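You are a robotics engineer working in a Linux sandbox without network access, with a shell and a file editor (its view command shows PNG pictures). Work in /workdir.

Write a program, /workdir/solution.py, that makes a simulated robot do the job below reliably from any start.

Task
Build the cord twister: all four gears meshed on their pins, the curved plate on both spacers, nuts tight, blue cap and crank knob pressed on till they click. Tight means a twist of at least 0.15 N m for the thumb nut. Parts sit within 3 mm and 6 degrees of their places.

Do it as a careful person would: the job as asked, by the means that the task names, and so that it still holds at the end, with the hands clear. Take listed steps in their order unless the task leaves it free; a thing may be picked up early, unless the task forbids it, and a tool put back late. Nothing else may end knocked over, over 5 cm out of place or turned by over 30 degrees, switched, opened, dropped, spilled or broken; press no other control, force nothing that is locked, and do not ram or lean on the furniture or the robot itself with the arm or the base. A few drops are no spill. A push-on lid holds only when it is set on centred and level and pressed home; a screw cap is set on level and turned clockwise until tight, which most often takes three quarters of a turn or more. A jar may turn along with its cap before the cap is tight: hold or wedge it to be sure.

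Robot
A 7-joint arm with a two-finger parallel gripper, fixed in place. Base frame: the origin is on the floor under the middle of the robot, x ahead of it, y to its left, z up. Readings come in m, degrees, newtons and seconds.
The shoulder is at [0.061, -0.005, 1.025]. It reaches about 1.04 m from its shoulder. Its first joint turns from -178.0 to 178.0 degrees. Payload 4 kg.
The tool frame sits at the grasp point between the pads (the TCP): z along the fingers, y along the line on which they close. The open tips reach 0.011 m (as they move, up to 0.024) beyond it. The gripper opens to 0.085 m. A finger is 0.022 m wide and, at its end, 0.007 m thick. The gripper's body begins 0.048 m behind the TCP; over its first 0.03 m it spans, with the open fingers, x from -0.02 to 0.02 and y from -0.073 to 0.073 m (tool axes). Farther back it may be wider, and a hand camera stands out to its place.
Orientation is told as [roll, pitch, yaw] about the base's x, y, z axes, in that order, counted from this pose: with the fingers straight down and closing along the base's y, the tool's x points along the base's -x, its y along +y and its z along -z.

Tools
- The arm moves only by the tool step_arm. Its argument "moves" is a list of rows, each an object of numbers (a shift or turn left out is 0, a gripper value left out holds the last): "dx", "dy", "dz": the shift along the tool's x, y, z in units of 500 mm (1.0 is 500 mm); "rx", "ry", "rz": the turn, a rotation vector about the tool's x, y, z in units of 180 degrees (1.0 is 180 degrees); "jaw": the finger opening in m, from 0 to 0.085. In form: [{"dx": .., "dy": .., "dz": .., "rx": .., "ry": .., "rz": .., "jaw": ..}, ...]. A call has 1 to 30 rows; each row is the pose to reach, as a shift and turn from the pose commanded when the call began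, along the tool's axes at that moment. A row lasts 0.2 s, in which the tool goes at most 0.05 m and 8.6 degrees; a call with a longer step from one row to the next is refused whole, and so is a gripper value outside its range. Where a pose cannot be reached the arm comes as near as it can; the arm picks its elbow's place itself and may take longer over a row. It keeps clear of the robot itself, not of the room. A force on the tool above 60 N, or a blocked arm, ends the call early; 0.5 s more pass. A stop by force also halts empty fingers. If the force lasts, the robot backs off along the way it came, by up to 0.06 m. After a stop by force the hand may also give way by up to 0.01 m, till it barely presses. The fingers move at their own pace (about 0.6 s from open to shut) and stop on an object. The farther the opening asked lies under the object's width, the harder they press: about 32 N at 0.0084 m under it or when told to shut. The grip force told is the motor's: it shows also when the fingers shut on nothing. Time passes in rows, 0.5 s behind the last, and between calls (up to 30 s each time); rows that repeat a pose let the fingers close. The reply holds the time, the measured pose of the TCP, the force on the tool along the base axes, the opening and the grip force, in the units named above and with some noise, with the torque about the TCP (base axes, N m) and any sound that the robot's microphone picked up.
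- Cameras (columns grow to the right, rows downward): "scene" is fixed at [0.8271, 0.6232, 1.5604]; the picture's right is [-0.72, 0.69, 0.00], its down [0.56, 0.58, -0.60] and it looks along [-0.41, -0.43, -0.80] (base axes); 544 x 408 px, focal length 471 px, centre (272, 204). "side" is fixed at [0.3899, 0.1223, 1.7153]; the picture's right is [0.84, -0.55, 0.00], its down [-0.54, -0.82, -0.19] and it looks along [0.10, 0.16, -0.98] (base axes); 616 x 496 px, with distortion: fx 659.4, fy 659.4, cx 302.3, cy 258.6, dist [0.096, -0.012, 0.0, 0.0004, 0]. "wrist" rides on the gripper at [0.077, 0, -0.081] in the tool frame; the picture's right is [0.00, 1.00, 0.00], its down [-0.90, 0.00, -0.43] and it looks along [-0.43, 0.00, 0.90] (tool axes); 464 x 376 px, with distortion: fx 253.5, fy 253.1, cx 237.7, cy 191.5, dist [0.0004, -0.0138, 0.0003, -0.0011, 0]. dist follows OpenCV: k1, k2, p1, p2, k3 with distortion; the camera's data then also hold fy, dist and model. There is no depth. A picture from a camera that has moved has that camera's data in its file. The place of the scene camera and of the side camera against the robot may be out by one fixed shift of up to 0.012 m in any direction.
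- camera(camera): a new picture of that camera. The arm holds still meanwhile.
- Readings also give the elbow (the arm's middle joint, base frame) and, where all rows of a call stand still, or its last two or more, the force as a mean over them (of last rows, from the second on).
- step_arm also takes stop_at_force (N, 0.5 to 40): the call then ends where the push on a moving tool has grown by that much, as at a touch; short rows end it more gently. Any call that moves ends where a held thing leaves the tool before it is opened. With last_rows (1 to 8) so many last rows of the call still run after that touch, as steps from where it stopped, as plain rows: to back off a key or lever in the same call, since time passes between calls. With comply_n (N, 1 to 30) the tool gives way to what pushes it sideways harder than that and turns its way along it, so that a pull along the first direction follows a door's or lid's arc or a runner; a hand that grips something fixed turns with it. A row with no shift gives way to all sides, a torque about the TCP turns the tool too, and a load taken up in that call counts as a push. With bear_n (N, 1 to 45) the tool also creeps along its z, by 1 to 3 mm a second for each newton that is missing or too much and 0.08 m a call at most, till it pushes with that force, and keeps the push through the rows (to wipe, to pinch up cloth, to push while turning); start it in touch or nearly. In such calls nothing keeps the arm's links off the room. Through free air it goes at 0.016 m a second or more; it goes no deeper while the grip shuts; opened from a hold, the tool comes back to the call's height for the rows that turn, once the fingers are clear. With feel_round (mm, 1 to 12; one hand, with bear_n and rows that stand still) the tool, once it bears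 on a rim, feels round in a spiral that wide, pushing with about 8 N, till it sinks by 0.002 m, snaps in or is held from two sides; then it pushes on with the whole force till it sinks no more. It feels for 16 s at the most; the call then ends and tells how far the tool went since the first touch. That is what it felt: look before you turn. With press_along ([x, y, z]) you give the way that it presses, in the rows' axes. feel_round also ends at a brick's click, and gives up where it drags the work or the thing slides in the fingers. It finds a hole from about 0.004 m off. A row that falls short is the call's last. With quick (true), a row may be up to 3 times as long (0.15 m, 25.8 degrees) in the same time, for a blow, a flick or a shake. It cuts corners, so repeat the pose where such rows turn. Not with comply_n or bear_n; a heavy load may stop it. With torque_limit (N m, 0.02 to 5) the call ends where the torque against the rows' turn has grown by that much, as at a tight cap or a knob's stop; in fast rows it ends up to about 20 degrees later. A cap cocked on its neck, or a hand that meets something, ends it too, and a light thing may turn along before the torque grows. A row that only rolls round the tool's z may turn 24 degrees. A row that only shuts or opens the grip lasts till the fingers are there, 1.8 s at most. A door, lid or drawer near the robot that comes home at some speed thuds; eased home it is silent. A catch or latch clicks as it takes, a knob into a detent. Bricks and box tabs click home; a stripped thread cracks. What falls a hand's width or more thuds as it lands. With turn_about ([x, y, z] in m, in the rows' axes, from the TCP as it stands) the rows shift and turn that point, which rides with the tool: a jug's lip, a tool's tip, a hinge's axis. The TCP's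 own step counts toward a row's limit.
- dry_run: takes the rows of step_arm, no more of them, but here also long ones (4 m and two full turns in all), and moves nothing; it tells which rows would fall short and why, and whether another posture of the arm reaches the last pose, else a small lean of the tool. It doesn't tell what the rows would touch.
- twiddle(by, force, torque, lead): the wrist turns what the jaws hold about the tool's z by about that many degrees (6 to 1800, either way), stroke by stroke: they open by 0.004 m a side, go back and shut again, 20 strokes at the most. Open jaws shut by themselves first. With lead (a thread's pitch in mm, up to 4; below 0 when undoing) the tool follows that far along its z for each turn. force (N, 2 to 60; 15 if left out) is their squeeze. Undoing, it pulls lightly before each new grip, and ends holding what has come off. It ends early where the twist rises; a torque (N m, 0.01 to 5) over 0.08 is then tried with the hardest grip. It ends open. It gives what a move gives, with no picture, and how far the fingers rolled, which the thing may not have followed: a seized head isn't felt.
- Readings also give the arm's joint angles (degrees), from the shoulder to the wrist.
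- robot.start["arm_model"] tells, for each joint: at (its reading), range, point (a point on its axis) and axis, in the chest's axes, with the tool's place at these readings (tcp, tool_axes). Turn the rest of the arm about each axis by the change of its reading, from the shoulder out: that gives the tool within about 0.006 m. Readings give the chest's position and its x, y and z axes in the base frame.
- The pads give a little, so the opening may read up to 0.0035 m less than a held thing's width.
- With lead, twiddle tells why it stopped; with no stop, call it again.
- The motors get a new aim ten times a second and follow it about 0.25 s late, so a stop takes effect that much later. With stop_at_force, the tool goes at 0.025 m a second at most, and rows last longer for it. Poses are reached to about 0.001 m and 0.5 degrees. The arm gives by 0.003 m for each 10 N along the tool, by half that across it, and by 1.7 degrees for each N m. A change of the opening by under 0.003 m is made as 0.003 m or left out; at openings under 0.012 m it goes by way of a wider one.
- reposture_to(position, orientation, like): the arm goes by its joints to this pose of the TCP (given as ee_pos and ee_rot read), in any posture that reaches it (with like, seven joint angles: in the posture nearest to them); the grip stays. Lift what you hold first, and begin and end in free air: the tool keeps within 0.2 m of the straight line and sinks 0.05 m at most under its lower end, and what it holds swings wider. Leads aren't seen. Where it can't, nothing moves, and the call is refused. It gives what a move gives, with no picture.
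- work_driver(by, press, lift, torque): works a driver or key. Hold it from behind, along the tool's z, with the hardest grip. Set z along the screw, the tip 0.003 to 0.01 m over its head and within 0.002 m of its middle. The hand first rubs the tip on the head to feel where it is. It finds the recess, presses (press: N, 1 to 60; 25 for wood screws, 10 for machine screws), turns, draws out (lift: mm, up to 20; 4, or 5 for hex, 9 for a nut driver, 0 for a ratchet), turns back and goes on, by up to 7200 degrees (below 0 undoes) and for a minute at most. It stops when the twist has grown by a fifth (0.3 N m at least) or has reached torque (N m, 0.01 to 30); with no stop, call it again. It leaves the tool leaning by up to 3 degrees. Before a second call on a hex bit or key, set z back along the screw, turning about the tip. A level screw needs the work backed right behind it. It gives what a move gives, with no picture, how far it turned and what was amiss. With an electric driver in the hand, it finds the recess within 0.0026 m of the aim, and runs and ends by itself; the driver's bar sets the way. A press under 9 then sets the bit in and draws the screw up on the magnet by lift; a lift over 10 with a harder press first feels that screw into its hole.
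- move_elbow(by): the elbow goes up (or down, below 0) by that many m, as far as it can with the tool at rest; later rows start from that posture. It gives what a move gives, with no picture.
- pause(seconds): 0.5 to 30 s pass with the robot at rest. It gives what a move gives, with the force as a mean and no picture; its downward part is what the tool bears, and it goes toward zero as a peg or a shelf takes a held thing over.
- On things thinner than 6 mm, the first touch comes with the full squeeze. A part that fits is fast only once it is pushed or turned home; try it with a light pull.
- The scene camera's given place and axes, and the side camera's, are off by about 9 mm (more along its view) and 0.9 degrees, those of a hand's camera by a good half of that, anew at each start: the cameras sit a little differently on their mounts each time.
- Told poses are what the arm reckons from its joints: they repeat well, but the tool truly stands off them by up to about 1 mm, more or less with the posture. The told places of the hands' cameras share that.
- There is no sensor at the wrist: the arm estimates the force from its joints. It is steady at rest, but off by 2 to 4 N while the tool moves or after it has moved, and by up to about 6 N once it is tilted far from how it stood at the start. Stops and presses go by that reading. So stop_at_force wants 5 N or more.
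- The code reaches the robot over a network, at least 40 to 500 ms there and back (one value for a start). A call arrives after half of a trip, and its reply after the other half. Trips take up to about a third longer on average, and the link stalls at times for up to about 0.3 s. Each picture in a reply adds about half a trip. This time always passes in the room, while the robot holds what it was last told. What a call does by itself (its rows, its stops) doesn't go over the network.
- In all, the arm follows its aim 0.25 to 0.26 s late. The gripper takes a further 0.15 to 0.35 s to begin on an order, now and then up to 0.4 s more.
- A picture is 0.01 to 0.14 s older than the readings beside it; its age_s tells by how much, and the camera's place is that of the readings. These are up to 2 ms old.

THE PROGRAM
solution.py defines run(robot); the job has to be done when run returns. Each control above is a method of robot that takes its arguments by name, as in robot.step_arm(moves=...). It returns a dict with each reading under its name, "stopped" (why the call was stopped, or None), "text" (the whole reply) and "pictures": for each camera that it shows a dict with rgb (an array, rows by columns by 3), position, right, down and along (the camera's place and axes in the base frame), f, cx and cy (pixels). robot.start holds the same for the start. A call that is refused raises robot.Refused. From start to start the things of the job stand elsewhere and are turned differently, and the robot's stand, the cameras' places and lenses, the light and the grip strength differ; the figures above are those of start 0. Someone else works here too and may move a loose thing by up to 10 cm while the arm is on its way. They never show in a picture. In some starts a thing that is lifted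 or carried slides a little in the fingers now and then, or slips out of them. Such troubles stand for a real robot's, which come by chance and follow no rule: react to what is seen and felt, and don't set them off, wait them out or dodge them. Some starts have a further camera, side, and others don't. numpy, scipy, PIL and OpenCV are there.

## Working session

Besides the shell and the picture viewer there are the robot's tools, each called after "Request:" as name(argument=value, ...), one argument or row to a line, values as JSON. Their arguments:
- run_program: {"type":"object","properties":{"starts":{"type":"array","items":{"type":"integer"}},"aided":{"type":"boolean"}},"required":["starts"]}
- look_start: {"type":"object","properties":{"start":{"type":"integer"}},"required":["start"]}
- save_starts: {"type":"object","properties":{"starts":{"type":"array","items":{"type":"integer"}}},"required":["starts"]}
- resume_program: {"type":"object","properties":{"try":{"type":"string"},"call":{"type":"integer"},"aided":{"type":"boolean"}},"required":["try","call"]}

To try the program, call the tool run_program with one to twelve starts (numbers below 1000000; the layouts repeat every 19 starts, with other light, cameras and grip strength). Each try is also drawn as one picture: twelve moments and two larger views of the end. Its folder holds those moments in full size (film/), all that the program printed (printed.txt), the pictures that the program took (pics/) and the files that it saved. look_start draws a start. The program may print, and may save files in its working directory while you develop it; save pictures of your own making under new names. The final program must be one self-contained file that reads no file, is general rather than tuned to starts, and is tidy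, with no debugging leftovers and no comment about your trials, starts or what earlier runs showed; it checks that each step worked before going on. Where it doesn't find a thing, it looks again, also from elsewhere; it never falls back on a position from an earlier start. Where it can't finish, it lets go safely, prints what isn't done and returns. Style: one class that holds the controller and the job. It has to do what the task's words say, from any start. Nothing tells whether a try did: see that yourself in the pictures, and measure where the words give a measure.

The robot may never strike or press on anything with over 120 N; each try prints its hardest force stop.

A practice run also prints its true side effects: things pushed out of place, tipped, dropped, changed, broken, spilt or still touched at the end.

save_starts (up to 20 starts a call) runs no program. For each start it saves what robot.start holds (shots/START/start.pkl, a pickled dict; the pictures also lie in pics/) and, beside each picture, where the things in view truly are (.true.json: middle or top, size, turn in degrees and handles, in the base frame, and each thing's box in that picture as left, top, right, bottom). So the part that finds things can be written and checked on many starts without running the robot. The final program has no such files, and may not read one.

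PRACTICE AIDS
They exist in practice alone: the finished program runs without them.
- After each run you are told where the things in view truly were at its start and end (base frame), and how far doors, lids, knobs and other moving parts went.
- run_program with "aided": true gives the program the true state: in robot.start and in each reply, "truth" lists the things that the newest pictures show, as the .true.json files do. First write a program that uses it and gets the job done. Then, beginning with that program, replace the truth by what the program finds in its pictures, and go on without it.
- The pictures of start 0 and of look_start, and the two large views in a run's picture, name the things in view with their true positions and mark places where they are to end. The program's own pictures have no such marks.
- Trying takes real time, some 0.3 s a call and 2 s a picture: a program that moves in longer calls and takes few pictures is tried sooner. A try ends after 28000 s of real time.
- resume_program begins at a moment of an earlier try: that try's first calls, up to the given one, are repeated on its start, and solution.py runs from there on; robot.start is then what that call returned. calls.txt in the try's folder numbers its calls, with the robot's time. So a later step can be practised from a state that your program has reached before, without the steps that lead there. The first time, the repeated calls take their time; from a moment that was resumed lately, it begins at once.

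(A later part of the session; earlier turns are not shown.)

Request:
run_program(
  starts=[300,301,302,303,304,305,306,307,308,309,310,311],
  aided=false,
)

```text
start 300: the program ran to its end; ended at 1249 s after 590 calls; force stops 0; side effects: none; picture: runs/024_start300/film.png
truly, at the start (base frame, m): twister base middle [0.569, 0.429, 0.788], turned -162.0 degrees; big red gear middle [0.477, 0.541, 0.773], turned 135.0 degrees; white hook gear middle [0.689, 0.372, 0.782], turned -45.0 degrees; white hook gear middle [0.717, 0.162, 0.773], turned 125.0 degrees; white hook gear middle [0.79, 0.241, 0.773], turned -141.0 degrees; black spacer middle [0.287, 0.511, 0.758], turned 43.0 degrees; black spacer middle [0.427, 0.487, 0.766], turned 120.0 degrees; curved keeper plate middle [0.718, 0.294, 0.77], turned -135.0 degrees; thumb nut middle [0.828, 0.279, 0.757], turned 178.0 degrees; thumb nut middle [0.611, 0.194, 0.759], turned 6.0 degrees; blue hub cap middle [0.442, 0.619, 0.766], turned -80.0 degrees; crank knob middle [0.254, 0.54, 0.758], turned -125.0 degrees; grey felt board middle [0.555, 0.414, 0.76], turned -45.0 degrees; counter key middle [0.614, 0.589, 0.807], slid to -0.0 (shut 0.0, open 0.005); winder crank middle [0.711, 0.528, 0.837], turned to 0.0 degrees (shut 0.0, open 360.0); number wheel middle [0.595, 0.601, 0.777], turned to -0.0 degrees (shut 0.0, open 360.0)
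truly, at the end (base frame, m): twister base middle [0.568, 0.43, 0.788], turned -162.0 degrees; big red gear middle [0.565, 0.441, 0.796], turned 103.0 degrees; white hook gear middle [0.58, 0.392, 0.805], turned 167.0 degrees; white hook gear middle [0.611, 0.418, 0.805], turned 72.0 degrees; white hook gear middle [0.541, 0.396, 0.805], turned -19.0 degrees; black spacer middle [0.616, 0.461, 0.788], turned 77.0 degrees; black spacer middle [0.513, 0.428, 0.788], turned 128.0 degrees; curved keeper plate middle [0.573, 0.418, 0.798], turned -162.0 degrees; thumb nut middle [0.615, 0.461, 0.808], turned -133.0 degrees; thumb nut middle [0.512, 0.428, 0.808], turned -137.0 degrees; blue hub cap middle [0.565, 0.442, 0.818], turned 37.0 degrees; crank knob middle [0.559, 0.465, 0.813], turned -60.0 degrees; grey felt board middle [0.555, 0.414, 0.76], turned -45.0 degrees; winder crank middle [0.711, 0.528, 0.837], turned to 0.0 degrees (shut 0.0, open 360.0); counter key middle [0.614, 0.589, 0.807], slid to -0.0 (shut 0.0, open 0.005); number wheel middle [0.595, 0.601, 0.777], turned to -0.0 degrees (shut 0.0, open 360.0)
truly, parts that move: counter key slides from 0 (shut) to 5 (open) mm: -0 at the start, -0 to -0 on the way, -0 at the end; winder crank turns from 0 (shut) to 360 (open) degrees: 0 at the start, 0 to 0 on the way, 0 at the end; number wheel turns from 0 (shut) to 360 (open) degrees: -0 at the start, -0 to -0 on the way, -0 at the end; yellow weft row slides from 0 (shut) to 90 (open) mm: 60 at the start, 60 to 60 on the way, 60 at the end; winder spindle turns from 0 (shut) to 360 (open) degrees: 0 at the start, 0 to 0 on the way, 0 at the end; kitchen scale tare button slides from 0 (shut) to 2 (open) mm: -0 at the start, -0 to -0 on the way,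 -0 at the end
crank knob: the crank knob isn't where it was
The cord twister is built.

start 301: the program ran to its end; ended at 1407 s after 585 calls; force stops 0; side effects: none; picture: runs/024_start301/film.png
truly, at the start (base frame, m): twister base middle [0.489, 0.419, 0.788], turned -45.0 degrees; big red gear middle [0.193, 0.555, 0.764], turned -100.0 degrees; white hook gear middle [0.62, 0.12, 0.773], turned -79.0 degrees; white hook gear middle [0.313, 0.465, 0.782], turned 18.0 degrees; white hook gear middle [0.44, 0.284, 0.777], turned 132.0 degrees; black spacer middle [0.425, 0.571, 0.766], turned 113.0 degrees; black spacer middle [0.575, 0.457, 0.766], turned 3.0 degrees; curved keeper plate middle [0.647, 0.293, 0.77], turned -135.0 degrees; thumb nut middle [0.735, 0.246, 0.757], turned 75.0 degrees; thumb nut middle [0.59, 0.198, 0.766], turned -45.0 degrees; blue hub cap middle [0.535, 0.497, 0.766], turned -124.0 degrees; crank knob middle [0.482, 0.576, 0.762], turned 9.0 degrees
truly, at the end (base frame, m): twister base middle [0.49, 0.419, 0.788], turned -45.0 degrees; big red gear middle [0.481, 0.41, 0.796], turned -135.0 degrees; white hook gear middle [0.481, 0.463, 0.805], turned -111.0 degrees; white hook gear middle [0.518, 0.447, 0.805], turned -85.0 degrees; white hook gear middle [0.533, 0.41, 0.805], turned 122.0 degrees; black spacer middle [0.517, 0.371, 0.788], turned 165.0 degrees; black spacer middle [0.441, 0.447, 0.788], turned -92.0 degrees; curved keeper plate middle [0.499, 0.429, 0.798], turned -45.0 degrees; thumb nut middle [0.441, 0.447, 0.808], turned 50.0 degrees; thumb nut middle [0.517, 0.37, 0.808], turned -111.0 degrees; blue hub cap middle [0.481, 0.41, 0.818], turned -87.0 degrees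; crank knob middle [0.464, 0.393, 0.813], turned -27.0 degrees; grey felt board middle [0.484, 0.414, 0.76], turned -45.0 degrees; winder crank middle [0.641, 0.527, 0.837], turned to 0.0 degrees (shut 0.0, open 360.0); counter key middle [0.543, 0.588, 0.807], slid to -0.0 (shut 0.0, open 0.005); number wheel middle [0.525, 0.601, 0.777], turned to 0.0 degrees (shut 0.0, open 360.0)
truly, parts that move: counter key slides from 0 (shut) to 5 (open) mm: -0 at the start, -0 to -0 on the way, -0 at the end; number wheel turns from 0 (shut) to 360 (open) degrees: 0 at the start, 0 to 0 on the way, 0 at the end; winder crank turns from 0 (shut) to 360 (open) degrees: 0 at the start, 0 to 0 on the way, 0 at the end; winder spindle turns from 0 (shut) to 360 (open) degrees: 0 at the start, 0 to 0 on the way, 0 at the end; kitchen scale tare button slides from 0 (shut) to 2 (open) mm: -0 at the start, -0 to -0 on the way, -0 at the end
crank knob: no crank knob was found that can be taken
crank knob: no crank knob was found that can be taken
The cord twister is built.

start 302: the program ran to its end; ended at 1124 s after 508 calls; force stops 0; side effects: none; picture: runs/024_start302/film.png
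truly, at the start (base frame, m): twister base middle [0.582, 0.166, 0.788], turned -177.0 degrees; big red gear middle [0.615, 0.285, 0.773], turned 90.0 degrees; white hook gear middle [0.659, 0.052, 0.782], turned 138.0 degrees; white hook gear middle [0.571, 0.056, 0.782], turned -30.0 degrees; white hook gear middle [0.461, 0.026, 0.777], turned 54.0 degrees; black spacer middle [0.495, 0.338, 0.766], turned -170.0 degrees; black spacer middle [0.555, 0.429, 0.757], turned -109.0 degrees; curved keeper plate middle [0.613, -0.06, 0.77], turned -180.0 degrees; thumb nut middle [0.491, 0.264, 0.766], turned -122.0 degrees; thumb nut middle [0.696, -0.157, 0.757], turned -44.0 degrees; blue hub cap middle [0.684, 0.38, 0.766], turned 17.0 degrees; crank knob middle [0.582, 0.388, 0.767], turned 98.0 degrees; grey felt board middle [0.581, 0.14, 0.76], turned -90.0 degrees; winder crank middle [0.776, 0.12, 0.837], turned to 0.0 degrees (shut 0.0, open 360.0); counter key middle [0.75, 0.232, 0.807], slid to -0.0 (shut 0.0, open 0.005); number wheel middle [0.746, 0.254, 0.777], turned to -0.0 degrees (shut 0.0, open 360.0)
truly, at the end (base frame, m): twister base middle [0.582, 0.166, 0.788], turned -177.0 degrees; big red gear middle [0.581, 0.177, 0.796], turned 92.0 degrees; white hook gear middle [0.546, 0.139, 0.805], turned 100.0 degrees; white hook gear middle [0.584, 0.126, 0.805], turned -107.0 degrees; white hook gear middle [0.619, 0.143, 0.805], turned -25.0 degrees; black spacer middle [0.527, 0.178, 0.788], turned 23.0 degrees; black spacer middle [0.635, 0.183, 0.788], turned -141.0 degrees; curved keeper plate middle [0.583, 0.152, 0.798], turned -178.0 degrees; thumb nut middle [0.527, 0.178, 0.808], turned 17.0 degrees; thumb nut middle [0.635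, 0.183, 0.808], turned -45.0 degrees; blue hub cap middle [0.581, 0.178, 0.818], turned 139.0 degrees; crank knob middle [0.581, 0.202, 0.813], turned -69.0 degrees; grey felt board middle [0.582, 0.14, 0.76], turned -90.0 degrees; counter key middle [0.75, 0.232, 0.807], slid to -0.0 (shut 0.0, open 0.005); number wheel middle [0.746, 0.254, 0.777], turned to -0.0 degrees (shut 0.0, open 360.0); row counter middle [0.75, 0.25, 0.775], turned -90.0 degrees
truly, parts that move: winder crank turns from 0 (shut) to 360 (open) degrees: 0 at the start, 0 to 0 on the way, 0 at the end; counter key slides from 0 (shut) to 5 (open) mm: -0 at the start, -0 to -0 on the way, -0 at the end; number wheel turns from 0 (shut) to 360 (open) degrees: -0 at the start, -0 to -0 on the way, -0 at the end; yellow weft row slides from 0 (shut) to 90 (open) mm: 60 at the start, 60 to 60 on the way, 60 at the end; winder spindle turns from 0 (shut) to 360 (open) degrees: 0 at the start, 0 to 0 on the way, 0 at the end; kitchen scale tare button slides from 0 (shut) to 2 (open) mm: -0 at the start, -0 to -0 on the way, -0 at the end
white hook gear: the white hook gear isn't where it was
The cord twister is built.

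start 303: the program ran to its end; ended at 1082 s after 584 calls; force stops 0; side effects: none; picture: runs/024_start303/film.png
truly, at the start (base frame, m): twister base middle [0.528, 0.312, 0.788], turned -44.0 degrees; big red gear middle [0.451, 0.485, 0.773], turned -41.0 degrees; white hook gear middle [0.657, 0.346, 0.778], turned 142.0 degrees; white hook gear middle [0.46, 0.233, 0.782], turned 67.0 degrees; white hook gear middle [0.52, 0.146, 0.778], turned 154.0 degrees; black spacer middle [0.351, 0.373, 0.766], turned -43.0 degrees; black spacer middle [0.267, 0.452, 0.757], turned -15.0 degrees; curved keeper plate middle [0.688, 0.189, 0.77], turned -134.0 degrees; thumb nut middle [0.617, 0.381, 0.762], turned -45.0 degrees; thumb nut middle [0.424, 0.282, 0.766], turned -75.0 degrees; blue hub cap middle [0.298, 0.548, 0.757], turned -33.0 degrees; crank knob middle [0.43, 0.659, 0.759], turned -99.0 degrees
truly, at the end (base frame, m): twister base middle [0.529, 0.312, 0.788], turned -44.0 degrees; big red gear middle [0.521, 0.304, 0.796], turned -135.0 degrees; white hook gear middle [0.573, 0.305, 0.805], turned 91.0 degrees; white hook gear middle [0.519, 0.356, 0.805], turned -105.0 degrees; white hook gear middle [0.556, 0.342, 0.805], turned 101.0 degrees; black spacer middle [0.557, 0.264, 0.788], turned -30.0 degrees; black spacer middle [0.479, 0.339, 0.788], turned 119.0 degrees; curved keeper plate middle [0.537, 0.322, 0.798], turned -44.0 degrees; thumb nut middle [0.48, 0.339, 0.808], turned -90.0 degrees; thumb nut middle [0.557, 0.264, 0.808], turned -156.0 degrees; blue hub cap middle [0.52, 0.304, 0.818], turned -77.0 degrees; crank knob middle [0.503, 0.286, 0.813], turned -6.0 degrees; grey felt board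 middle [0.524, 0.307, 0.76], turned -44.0 degrees; winder crank middle [0.676, 0.421, 0.837], turned to 0.0 degrees (shut 0.0, open 360.0); counter key middle [0.578, 0.482, 0.807], slid to -0.0 (shut 0.0, open 0.005); number wheel middle [0.56, 0.495, 0.777], turned to -0.0 degrees (shut 0.0, open 360.0)
truly, parts that move: counter key slides from 0 (shut) to 5 (open) mm: -0 at the start, -0 to -0 on the way, -0 at the end; number wheel turns from 0 (shut) to 360 (open) degrees: -0 at the start, -0 to -0 on the way, -0 at the end; winder crank turns from 0 (shut) to 360 (open) degrees: 0 at the start, 0 to 0 on the way, 0 at the end; winder spindle turns from 0 (shut) to 360 (open) degrees: 0 at the start, 0 to 0 on the way, 0 at the end; kitchen scale tare button slides from 0 (shut) to 2 (open) mm: -0 at the start, -0 to -0 on the way, -0 at the end
black spacer: the black spacer is no longer there
The cord twister is built.

start 304: the program ran to its end; ended at 1166 s after 547 calls; force stops 0; side effects: none; picture: runs/024_start304/film.png
truly, at the start (base frame, m): twister base middle [0.525, 0.383, 0.788], turned -45.0 degrees; big red gear middle [0.442, 0.601, 0.773], turned -62.0 degrees; white hook gear middle [0.614, 0.304, 0.782], turned 165.0 degrees; white hook gear middle [0.738, 0.176, 0.773], turned -89.0 degrees; white hook gear middle [0.472, 0.259, 0.778], turned -40.0 degrees; black spacer middle [0.66, 0.4, 0.757], turned -173.0 degrees; black spacer middle [0.416, 0.482, 0.766], turned 80.0 degrees; curved keeper plate middle [0.682, 0.258, 0.77], turned -135.0 degrees; thumb nut middle [0.351, 0.382, 0.758], turned -17.0 degrees; thumb nut middle [0.56, 0.204, 0.766], turned -58.0 degrees; blue hub cap middle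 [0.295, 0.455, 0.766], turned -131.0 degrees; crank knob middle [0.528, 0.539, 0.758], turned 61.0 degrees
truly, at the end (base frame, m): twister base middle [0.524, 0.383, 0.788], turned -45.0 degrees; big red gear middle [0.516, 0.375, 0.796], turned -142.0 degrees; white hook gear middle [0.552, 0.411, 0.805], turned 120.0 degrees; white hook gear middle [0.568, 0.375, 0.805], turned 38.0 degrees; white hook gear middle [0.515, 0.426, 0.805], turned -16.0 degrees; black spacer middle [0.551, 0.334, 0.788], turned 71.0 degrees; black spacer middle [0.476, 0.41, 0.788], turned 84.0 degrees; curved keeper plate middle [0.534, 0.392, 0.798], turned -45.0 degrees; thumb nut middle [0.475, 0.411, 0.808], turned -40.0 degrees; thumb nut middle [0.552, 0.334, 0.808], turned -136.0 degrees; blue hub cap middle [0.516, 0.374, 0.818], turned -86.0 degrees; crank knob middle [0.496, 0.36, 0.813], turned 110.0 degrees; grey felt board middle [0.52, 0.379, 0.76], turned -45.0 degrees; winder crank middle [0.676, 0.492, 0.837], turned to 0.0 degrees (shut 0.0, open 360.0); counter key middle [0.578, 0.553, 0.807], slid to -0.0 (shut 0.0, open 0.005); number wheel middle [0.56, 0.566, 0.777], turned to -0.0 degrees (shut 0.0, open 360.0)
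truly, parts that move: counter key slides from 0 (shut) to 5 (open) mm: -0 at the start, -0 to -0 on the way, -0 at the end; number wheel turns from 0 (shut) to 360 (open) degrees: -0 at the start, -0 to -0 on the way, -0 at the end; winder crank turns from 0 (shut) to 360 (open) degrees: 0 at the start, 0 to 0 on the way, 0 at the end; yellow weft row slides from 0 (shut) to 90 (open) mm: 60 at the start, 60 to 60 on the way, 60 at the end; winder spindle turns from 0 (shut) to 360 (open) degrees: 0 at the start, 0 to 0 on the way, 0 at the end; kitchen scale tare button slides from 0 (shut) to 2 (open) mm: -0 at the start, -0 to -0 on the way, -0 at the end
white hook gear: no white hook gear was found that can be taken
The cord twister is built.

start 305: the program ran to its end; ended at 1268 s after 561 calls; force stops 0; side effects: none; picture: runs/024_start305/film.png
truly, at the start (base frame, m): twister base middle [0.525, 0.383, 0.788], turned -45.0 degrees; big red gear middle [0.409, 0.491, 0.773], turned 16.0 degrees; white hook gear middle [0.461, 0.29, 0.782], turned -55.0 degrees; white hook gear middle [0.572, 0.202, 0.782], turned -33.0 degrees; white hook gear middle [0.748, 0.169, 0.773], turned -139.0 degrees; black spacer middle [0.246, 0.506, 0.757], turned 12.0 degrees; black spacer middle [0.377, 0.651, 0.757], turned -154.0 degrees; curved keeper plate middle [0.682, 0.258, 0.77], turned -135.0 degrees; thumb nut middle [0.642, 0.129, 0.762], turned 46.0 degrees; thumb nut middle [0.595, 0.462, 0.761], turned -30.0 degrees; blue hub cap middle [0.351, 0.437, 0.766], turned 71.0 degrees; crank knob middle [0.433, 0.35, 0.767], turned 63.0 degrees
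truly, at the end (base frame, m): twister base middle [0.525, 0.383, 0.788], turned -45.0 degrees; big red gear middle [0.516, 0.375, 0.796], turned -94.0 degrees; white hook gear middle [0.516, 0.427, 0.805], turned -96.0 degrees; white hook gear middle [0.553, 0.411, 0.805], turned -69.0 degrees; white hook gear middle [0.568, 0.375, 0.805], turned -114.0 degrees; black spacer middle [0.552, 0.334, 0.788], turned 7.0 degrees; black spacer middle [0.476, 0.411, 0.788], turned -39.0 degrees; curved keeper plate middle [0.534, 0.393, 0.798], turned -45.0 degrees; thumb nut middle [0.552, 0.334, 0.808], turned 39.0 degrees; thumb nut middle [0.476, 0.411, 0.808], turned -160.0 degrees; blue hub cap middle [0.516, 0.375, 0.818], turned 55.0 degrees; crank knob middle [0.514, 0.35, 0.813], turned -124.0 degrees; grey felt board middle [0.52, 0.379, 0.76], turned -45.0 degrees; winder crank middle [0.676, 0.492, 0.837], turned to 0.0 degrees (shut 0.0, open 360.0); counter key middle [0.578, 0.553, 0.807], slid to -0.0 (shut 0.0, open 0.005); number wheel middle [0.56, 0.566, 0.777], turned to -0.0 degrees (shut 0.0, open 360.0)
truly, parts that move: counter key slides from 0 (shut) to 5 (open) mm: -0 at the start, -0 to -0 on the way, -0 at the end; number wheel turns from 0 (shut) to 360 (open) degrees: -0 at the start, -0 to -0 on the way, -0 at the end; winder crank turns from 0 (shut) to 360 (open) degrees: 0 at the start, 0 to 0 on the way, 0 at the end; yellow weft row slides from 0 (shut) to 90 (open) mm: 60 at the start, 60 to 60 on the way, 60 at the end; winder spindle turns from 0 (shut) to 360 (open) degrees: 0 at the start, 0 to 0 on the way, 0 at the end; kitchen scale tare button slides from 0 (shut) to 2 (open) mm: -0 at the start, -0 to -0 on the way, -0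 at the end
The cord twister is built.

start 306: the program ran to its end; ended at 1177 s after 539 calls; force stops 0; side effects: none; picture: runs/024_start306/film.png
truly, at the start (base frame, m): twister base middle [0.525, 0.383, 0.788], turned -45.0 degrees; big red gear middle [0.272, 0.564, 0.764], turned 40.0 degrees; white hook gear middle [0.675, 0.363, 0.782], turned 138.0 degrees; white hook gear middle [0.331, 0.419, 0.782], turned -133.0 degrees; white hook gear middle [0.61, 0.459, 0.778], turned 162.0 degrees; black spacer middle [0.382, 0.659, 0.757], turned 25.0 degrees; black spacer middle [0.34, 0.628, 0.757], turned -172.0 degrees; curved keeper plate middle [0.682, 0.258, 0.77], turned -135.0 degrees; thumb nut middle [0.755, 0.19, 0.757], turned 75.0 degrees; thumb nut middle [0.655, 0.149, 0.761], turned -8.0 degrees; blue hub cap middle [0.421, 0.538, 0.766], turned 159.0 degrees; crank knob middle [0.546, 0.494, 0.765], turned 47.0 degrees
truly, at the end (base frame, m): twister base middle [0.524, 0.384, 0.788], turned -45.0 degrees; big red gear middle [0.516, 0.375, 0.796], turned -134.0 degrees; white hook gear middle [0.568, 0.375, 0.805], turned -127.0 degrees; white hook gear middle [0.516, 0.427, 0.805], turned -73.0 degrees; white hook gear middle [0.552, 0.412, 0.805], turned 134.0 degrees; black spacer middle [0.476, 0.411, 0.788], turned 61.0 degrees; black spacer middle [0.552, 0.335, 0.788], turned -47.0 degrees; curved keeper plate middle [0.534, 0.393, 0.798], turned -45.0 degrees; thumb nut middle [0.552, 0.335, 0.808], turned 71.0 degrees; thumb nut middle [0.476, 0.411, 0.808], turned 119.0 degrees; blue hub cap middle [0.516, 0.375, 0.818], turned -77.0 degrees; crank knob middle [0.499, 0.357, 0.813],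 turned -101.0 degrees; grey felt board middle [0.52, 0.379, 0.76], turned -45.0 degrees; winder crank middle [0.676, 0.492, 0.837], turned to 0.0 degrees (shut 0.0, open 360.0); counter key middle [0.578, 0.553, 0.807], slid to -0.0 (shut 0.0, open 0.005); number wheel middle [0.56, 0.566, 0.777], turned to -0.0 degrees (shut 0.0, open 360.0)
truly, parts that move: counter key slides from 0 (shut) to 5 (open) mm: -0 at the start, -0 to -0 on the way, -0 at the end; number wheel turns from 0 (shut) to 360 (open) degrees: -0 at the start, -0 to -0 on the way, -0 at the end; winder crank turns from 0 (shut) to 360 (open) degrees: 0 at the start, 0 to 0 on the way, 0 at the end; yellow weft row slides from 0 (shut) to 90 (open) mm: 60 at the start, 60 to 60 on the way, 60 at the end; winder spindle turns from 0 (shut) to 360 (open) degrees: 0 at the start, 0 to 0 on the way, 0 at the end; kitchen scale tare button slides from 0 (shut) to 2 (open) mm: -0 at the start, -0 to -0 on the way, -0 at the end
white hook gear: the white hook gear slipped out of the fingers
The cord twister is built.

start 307: the program ran to its end; ended at 1016 s after 476 calls; force stops 0; side effects: none; picture: runs/024_start307/film.png
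truly, at the start (base frame, m): twister base middle [0.601, 0.303, 0.788], turned -44.0 degrees; big red gear middle [0.482, 0.562, 0.77], turned -162.0 degrees; white hook gear middle [0.504, 0.245, 0.782], turned -73.0 degrees; white hook gear middle [0.684, 0.21, 0.782], turned -44.0 degrees; white hook gear middle [0.593, 0.172, 0.782], turned 98.0 degrees; black spacer middle [0.712, 0.323, 0.766], turned 162.0 degrees; black spacer middle [0.438, 0.464, 0.766], turned -49.0 degrees; curved keeper plate middle [0.76, 0.179, 0.77], turned -134.0 degrees; thumb nut middle [0.671, 0.362, 0.766], turned -120.0 degrees; thumb nut middle [0.667, 0.093, 0.766], turned -30.0 degrees; blue hub cap middle [0.617, 0.411, 0.766], turned -166.0 degrees; crank knob middle [0.372, 0.488, 0.758], turned -67.0 degrees; grey felt board middle [0.596, 0.298, 0.76], turned -44.0 degrees
truly, at the end (base frame, m): twister base middle [0.601, 0.302, 0.788], turned -44.0 degrees; big red gear middle [0.593, 0.293, 0.796], turned -146.0 degrees; white hook gear middle [0.593, 0.345, 0.805], turned 24.0 degrees; white hook gear middle [0.645, 0.294, 0.805], turned -136.0 degrees; white hook gear middle [0.629, 0.33, 0.805], turned 17.0 degrees; black spacer middle [0.553, 0.329, 0.788], turned -141.0 degrees; black spacer middle [0.63, 0.254, 0.788], turned 58.0 degrees; curved keeper plate middle [0.611, 0.312, 0.798], turned -44.0 degrees; thumb nut middle [0.553, 0.329, 0.808], turned -43.0 degrees; thumb nut middle [0.63, 0.254, 0.808], turned -31.0 degrees; blue hub cap middle [0.593, 0.293, 0.818], turned 149.0 degrees; crank knob middle [0.573, 0.28, 0.813], turned -100.0 degrees; grey felt board middle [0.596, 0.298, 0.76], turned -44.0 degrees; winder crank middle [0.746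, 0.422, 0.837], turned to 0.0 degrees (shut 0.0, open 360.0); counter key middle [0.649, 0.483, 0.807], slid to -0.0 (shut 0.0, open 0.005); number wheel middle [0.63, 0.495, 0.777], turned to -0.0 degrees (shut 0.0, open 360.0)
truly, parts that move: counter key slides from 0 (shut) to 5 (open) mm: -0 at the start, -0 to -0 on the way, -0 at the end; number wheel turns from 0 (shut) to 360 (open) degrees: -0 at the start, -0 to -0 on the way, -0 at the end; winder crank turns from 0 (shut) to 360 (open) degrees: 0 at the start, 0 to 0 on the way, 0 at the end; winder spindle turns from 0 (shut) to 360 (open) degrees: 0 at the start, 0 to 0 on the way, 0 at the end; kitchen scale tare button slides from 0 (shut) to 2 (open) mm: -0 at the start, -0 to -0 on the way, -0 at the end
The cord twister is built.

start 308: the program ran to its end; ended at 1052 s after 509 calls; force stops 0; side effects: none; picture: runs/024_start308/film.png
truly, at the start (base frame, m): twister base middle [0.525, 0.383, 0.788], turned -45.0 degrees; big red gear middle [0.292, 0.588, 0.764], turned -43.0 degrees; white hook gear middle [0.698, 0.123, 0.773], turned -21.0 degrees; white hook gear middle [0.551, 0.174, 0.777], turned 163.0 degrees; white hook gear middle [0.667, 0.374, 0.782], turned -129.0 degrees; black spacer middle [0.432, 0.353, 0.766], turned 96.0 degrees; black spacer middle [0.447, 0.598, 0.766], turned 51.0 degrees; curved keeper plate middle [0.682, 0.258, 0.77], turned -135.0 degrees; thumb nut middle [0.559, 0.253, 0.766], turned -52.0 degrees; thumb nut middle [0.625, 0.163, 0.766], turned -45.0 degrees; blue hub cap middle [0.36, 0.483, 0.766], turned 172.0 degrees; crank knob middle [0.37, 0.654, 0.759], turned 29.0 degrees
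truly, at the end (base frame, m): twister base middle [0.525, 0.382, 0.788], turned -45.0 degrees; big red gear middle [0.517, 0.374, 0.796], turned -138.0 degrees; white hook gear middle [0.569, 0.374, 0.805], turned -123.0 degrees; white hook gear middle [0.517, 0.426, 0.805], turned -140.0 degrees; white hook gear middle [0.554, 0.41, 0.805], turned 103.0 degrees; black spacer middle [0.477, 0.41, 0.788], turned 3.0 degrees; black spacer middle [0.553, 0.334, 0.788], turned 116.0 degrees; curved keeper plate middle [0.535, 0.392, 0.798], turned -45.0 degrees; thumb nut middle [0.477, 0.41, 0.808], turned -135.0 degrees; thumb nut middle [0.553, 0.334, 0.808], turned -111.0 degrees; blue hub cap middle [0.517, 0.374, 0.818], turned -163.0 degrees; crank knob middle [0.499, 0.357, 0.813], turned -52.0 degrees; grey felt board middle [0.52, 0.378, 0.76], turned -45.0 degrees; winder crank middle [0.676, 0.492, 0.837], turned to 0.0 degrees (shut 0.0, open 360.0); counter key middle [0.578, 0.553, 0.807], slid to -0.0 (shut 0.0, open 0.005); number wheel middle [0.56, 0.566, 0.777], turned to -0.0 degrees (shut 0.0, open 360.0)
truly, parts that move: counter key slides from 0 (shut) to 5 (open) mm: -0 at the start, -0 to -0 on the way, -0 at the end; number wheel turns from 0 (shut) to 360 (open) degrees: -0 at the start, -0 to -0 on the way, -0 at the end; winder crank turns from 0 (shut) to 360 (open) degrees: 0 at the start, 0 to 0 on the way, 0 at the end; yellow weft row slides from 0 (shut) to 90 (open) mm: 60 at the start, 60 to 60 on the way, 60 at the end; winder spindle turns from 0 (shut) to 360 (open) degrees: 0 at the start, 0 to 0 on the way, 0 at the end; kitchen scale tare button slides from 0 (shut) to 2 (open) mm: -0 at the start, -0 to -0 on the way,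 -0 at the end
The cord twister is built.

start 309: the program ran to its end; ended at 1193 s after 548 calls; force stops 0; side effects: none; picture: runs/024_start309/film.png
truly, at the start (base frame, m): twister base middle [0.312, 0.525, 0.788], turned -45.0 degrees; big red gear middle [0.214, 0.729, 0.773], turned -110.0 degrees; white hook gear middle [0.382, 0.613, 0.778], turned -58.0 degrees; white hook gear middle [0.421, 0.554, 0.782], turned -157.0 degrees; white hook gear middle [0.279, 0.424, 0.782], turned -141.0 degrees; black spacer middle [0.156, 0.627, 0.766], turned 133.0 degrees; black spacer middle [0.095, 0.612, 0.766], turned -81.0 degrees; curved keeper plate middle [0.47, 0.4, 0.77], turned -135.0 degrees; thumb nut middle [0.412, 0.264, 0.761], turned 26.0 degrees; thumb nut middle [0.598, 0.395, 0.757], turned -122.0 degrees; blue hub cap middle [0.162, 0.493, 0.759], turned 117.0 degrees; crank knob middle [0.067, 0.653, 0.762], turned 18.0 degrees; grey felt board middle [0.307, 0.52, 0.76], turned -45.0 degrees; winder crank middle [0.464, 0.634, 0.837], turned to 0.0 degrees (shut 0.0, open 360.0); counter key middle [0.366, 0.695, 0.807], slid to -0.0 (shut 0.0, open 0.005); number wheel middle [0.347, 0.707, 0.777], turned to -0.0 degrees (shut 0.0, open 360.0)
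truly, at the end (base frame, m): twister base middle [0.312, 0.525, 0.788], turned -45.0 degrees; big red gear middle [0.304, 0.516, 0.796], turned -135.0 degrees; white hook gear middle [0.34, 0.553, 0.805], turned -85.0 degrees; white hook gear middle [0.356, 0.516, 0.805], turned 86.0 degrees; white hook gear middle [0.304, 0.569, 0.805], turned 69.0 degrees; black spacer middle [0.263, 0.553, 0.788], turned -131.0 degrees; black spacer middle [0.339, 0.476, 0.788], turned -5.0 degrees; curved keeper plate middle [0.322, 0.534, 0.798], turned -45.0 degrees; thumb nut middle [0.263, 0.553, 0.808], turned -105.0 degrees; thumb nut middle [0.339, 0.476, 0.808], turned 95.0 degrees; blue hub cap middle [0.303, 0.516, 0.818], turned 21.0 degrees; crank knob middle [0.286, 0.499, 0.813], turned 84.0 degrees; grey felt board middle [0.307, 0.52, 0.76], turned -45.0 degrees; winder crank middle [0.464, 0.634, 0.837], turned to 0.0 degrees (shut 0.0, open 360.0); counter key middle [0.366, 0.695, 0.807], slid to -0.0 (shut 0.0, open 0.005); number wheel middle [0.347, 0.707, 0.777], turned to -0.0 degrees (shut 0.0, open 360.0)
truly, parts that move: winder crank turns from 0 (shut) to 360 (open) degrees: 0 at the start, 0 to 0 on the way, 0 at the end; counter key slides from 0 (shut) to 5 (open) mm: -0 at the start, -0 to -0 on the way, -0 at the end; number wheel turns from 0 (shut) to 360 (open) degrees: -0 at the start, -0 to -0 on the way, -0 at the end; yellow weft row slides from 0 (shut) to 90 (open) mm: 60 at the start, 60 to 60 on the way, 60 at the end; winder spindle turns from 0 (shut) to 360 (open) degrees: 0 at the start, 0 to 0 on the way, 0 at the end
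The cord twister is built.

start 310: the program ran to its end; ended at 1204 s after 615 calls; force stops 0; side effects: none; picture: runs/024_start310/film.png
truly, at the start (base frame, m): twister base middle [0.56, 0.348, 0.788], turned -45.0 degrees; big red gear middle [0.477, 0.47, 0.773], turned 135.0 degrees; white hook gear middle [0.834, 0.193, 0.773], turned 51.0 degrees; white hook gear middle [0.766, 0.141, 0.773], turned 175.0 degrees; white hook gear middle [0.54, 0.231, 0.782], turned 61.0 degrees; black spacer middle [0.416, 0.424, 0.766], turned 64.0 degrees; black spacer middle [0.343, 0.427, 0.766], turned -1.0 degrees; curved keeper plate middle [0.718, 0.223, 0.77], turned -135.0 degrees; thumb nut middle [0.401, 0.366, 0.766], turned 123.0 degrees; thumb nut middle [0.696, 0.073, 0.757], turned -160.0 degrees; blue hub cap middle [0.6, 0.466, 0.759], turned -42.0 degrees; crank knob middle [0.355, 0.563, 0.758], turned -152.0 degrees; grey felt board middle [0.555, 0.343, 0.76], turned -45.0 degrees
truly, at the end (base frame, m): twister base middle [0.56, 0.348, 0.788], turned -45.0 degrees; big red gear middle [0.551, 0.34, 0.796], turned -137.0 degrees; white hook gear middle [0.603, 0.34, 0.805], turned 164.0 degrees; white hook gear middle [0.588, 0.376, 0.805], turned -79.0 degrees; white hook gear middle [0.551, 0.391, 0.805], turned 110.0 degrees; black spacer middle [0.587, 0.3, 0.788], turned 168.0 degrees; black spacer middle [0.511, 0.375, 0.788], turned 105.0 degrees; curved keeper plate middle [0.569, 0.357, 0.798], turned -45.0 degrees; thumb nut middle [0.511, 0.375, 0.808], turned 50.0 degrees; thumb nut middle [0.588, 0.3, 0.808], turned 134.0 degrees; blue hub cap middle [0.551, 0.339, 0.818], turned -97.0 degrees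; crank knob middle [0.534, 0.323, 0.813], turned -81.0 degrees; grey felt board middle [0.555, 0.344, 0.76], turned -45.0 degrees; winder crank middle [0.711, 0.457, 0.837], turned to 0.0 degrees (shut 0.0, open 360.0); counter key middle [0.614, 0.518, 0.807], slid to -0.0 (shut 0.0, open 0.005); number wheel middle [0.595, 0.531, 0.777], turned to -0.0 degrees (shut 0.0, open 360.0)
truly, parts that move: counter key slides from 0 (shut) to 5 (open) mm: -0 at the start, -0 to -0 on the way, -0 at the end; number wheel turns from 0 (shut) to 360 (open) degrees: -0 at the start, -0 to -0 on the way, -0 at the end; winder crank turns from 0 (shut) to 360 (open) degrees: 0 at the start, 0 to 0 on the way, 0 at the end; winder spindle turns from 0 (shut) to 360 (open) degrees: 0 at the start, 0 to 0 on the way, 0 at the end; kitchen scale tare button slides from 0 (shut) to 2 (open) mm: -0 at the start, -0 to -0 on the way, -0 at the end; yellow weft row slides from 0 (shut) to 90 (open) mm: 60 at the start, 60 to 60 on the way, 60 at the end
thumb nut: the thumb nut isn't where it was
The cord twister is built.

start 311: the program ran to its end; ended at 973 s after 468 calls; force stops 0; side effects: none; picture: runs/024_start311/film.png
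truly, at the start (base frame, m): twister base middle [0.505, 0.321, 0.787], turned -134.0 degrees; big red gear middle [0.408, 0.458, 0.773], turned 63.0 degrees; white hook gear middle [0.689, 0.301, 0.782], turned -45.0 degrees; white hook gear middle [0.589, 0.203, 0.782], turned -4.0 degrees; white hook gear middle [0.748, 0.112, 0.773], turned 88.0 degrees; black spacer middle [0.616, 0.444, 0.757], turned -24.0 degrees; black spacer middle [0.387, 0.364, 0.766], turned 65.0 degrees; curved keeper plate middle [0.718, 0.223, 0.77], turned -135.0 degrees; thumb nut middle [0.689, 0.07, 0.757], turned 89.0 degrees; thumb nut middle [0.64, 0.388, 0.766], turned 58.0 degrees; blue hub cap middle [0.407, 0.606, 0.757], turned 98.0 degrees; crank knob middle [0.28, 0.463, 0.759], turned 178.0 degrees; grey felt board middle [0.555, 0.343, 0.76], turned -45.0 degrees
truly, at the end (base frame, m): twister base middle [0.504, 0.322, 0.787], turned -135.0 degrees; big red gear middle [0.495, 0.33, 0.795], turned 95.0 degrees; white hook gear middle [0.495, 0.278, 0.803], turned 58.0 degrees; white hook gear middle [0.546, 0.33, 0.805], turned 149.0 degrees; white hook gear middle [0.531, 0.293, 0.804], turned 66.0 degrees; black spacer middle [0.531, 0.37, 0.788], turned 2.0 degrees; black spacer middle [0.455, 0.294, 0.786], turned 71.0 degrees; curved keeper plate middle [0.513, 0.312, 0.797], turned -135.0 degrees; thumb nut middle [0.455, 0.294, 0.806], turned 54.0 degrees; thumb nut middle [0.531, 0.37, 0.808], turned 0.0 degrees; blue hub cap middle [0.495, 0.33, 0.817], turned 82.0 degrees; crank knob middle [0.493, 0.354, 0.812], turned 113.0 degrees; grey felt board middle [0.555, 0.344, 0.76], turned -45.0 degrees; counter key middle [0.614, 0.518, 0.807],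 slid to -0.0 (shut 0.0, open 0.005); number wheel middle [0.595, 0.531, 0.777], turned to -0.0 degrees (shut 0.0, open 360.0); row counter middle [0.601, 0.531, 0.775], turned -45.0 degrees
truly, parts that move: counter key slides from 0 (shut) to 5 (open) mm: -0 at the start, -0 to -0 on the way, -0 at the end; number wheel turns from 0 (shut) to 360 (open) degrees: -0 at the start, -0 to -0 on the way, -0 at the end; winder crank turns from 0 (shut) to 360 (open) degrees: 0 at the start, 0 to 0 on the way, 0 at the end; yellow weft row slides from 0 (shut) to 90 (open) mm: 60 at the start, 60 to 60 on the way, 60 at the end; winder spindle turns from 0 (shut) to 360 (open) degrees: 0 at the start, 0 to 0 on the way, 0 at the end; kitchen scale tare button slides from 0 (shut) to 2 (open) mm: -0 at the start, -0 to -0 on the way, -0 at the end
The cord twister is built.
```

```bash
cd /workdir; ls runs/024_start300; head -c 700 runs/024_start300/calls.txt; echo; for r in runs/024_start3*; do echo "$r snaps=$(grep -c 'snap' $r/calls.txt) torque=$(grep -c 'rose to the torque' $r/calls.txt) thud=$(grep -c 'thud' $r/calls.txt) crack=$(grep -c 'crack' $r/calls.txt) left=$(grep -c 'left the tool' $r/calls.txt)"; done
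```

```text
calls.txt
film
film.png
pics
printed.txt
solution.py
1 15.0 s reposture_to
2 15.2 s camera
3 16.4 s step_arm
4 16.5 s camera
5 19.2 s step_arm
6 19.3 s camera
7 20.5 s step_arm
8 20.7 s camera
9 21.8 s step_arm
10 22.0 s camera
11 23.2 s step_arm
12 23.3 s camera
13 24.5 s step_arm
14 24.7 s camera
15 25.8 s step_arm
16 26.0 s camera
17 27.4 s step_arm
18 27.6 s camera
19 28.8 s step_arm
20 28.9 s camera
21 30.1 s step_arm
22 30.2 s camera
23 31.4 s step_arm
24 31.6 s camera
25 32.8 s step_arm
26 32.9 s camera
27 34.1 s step_arm
28 34.3 s camera
29 35.4 s step_arm
30 35.6 s camera
31 39.5 s step_arm
32 39.7 s camera
33 42.6 s step_arm
34 42.8 s camera
35 46.0 s step_arm
36 46.2 s camera
37 48.0 s step_arm
38 48.2 s camera
39 75.9 s step_arm
40
runs/024_start300 snaps=0 torque=0 thud=0 crack=0 left=0
runs/024_start301 snaps=0 torque=0 thud=0 crack=0 left=0
runs/024_start302 snaps=0 torque=0 thud=0 crack=0 left=0
runs/024_start303 snaps=0 torque=0 thud=0 crack=0 left=0
runs/024_start304 snaps=0 torque=0 thud=0 crack=0 left=0
runs/024_start305 snaps=0 torque=0 thud=0 crack=0 left=0
runs/024_start306 snaps=0 torque=0 thud=0 crack=0 left=0
runs/024_start307 snaps=0 torque=0 thud=0 crack=0 left=0
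runs/024_start308 snaps=0 torque=0 thud=0 crack=0 left=0
runs/024_start309 snaps=0 torque=0 thud=0 crack=0 left=0
runs/024_start310 snaps=0 torque=0 thud=0 crack=0 left=0
runs/024_start311 snaps=0 torque=0 thud=0 crack=0 left=0
```

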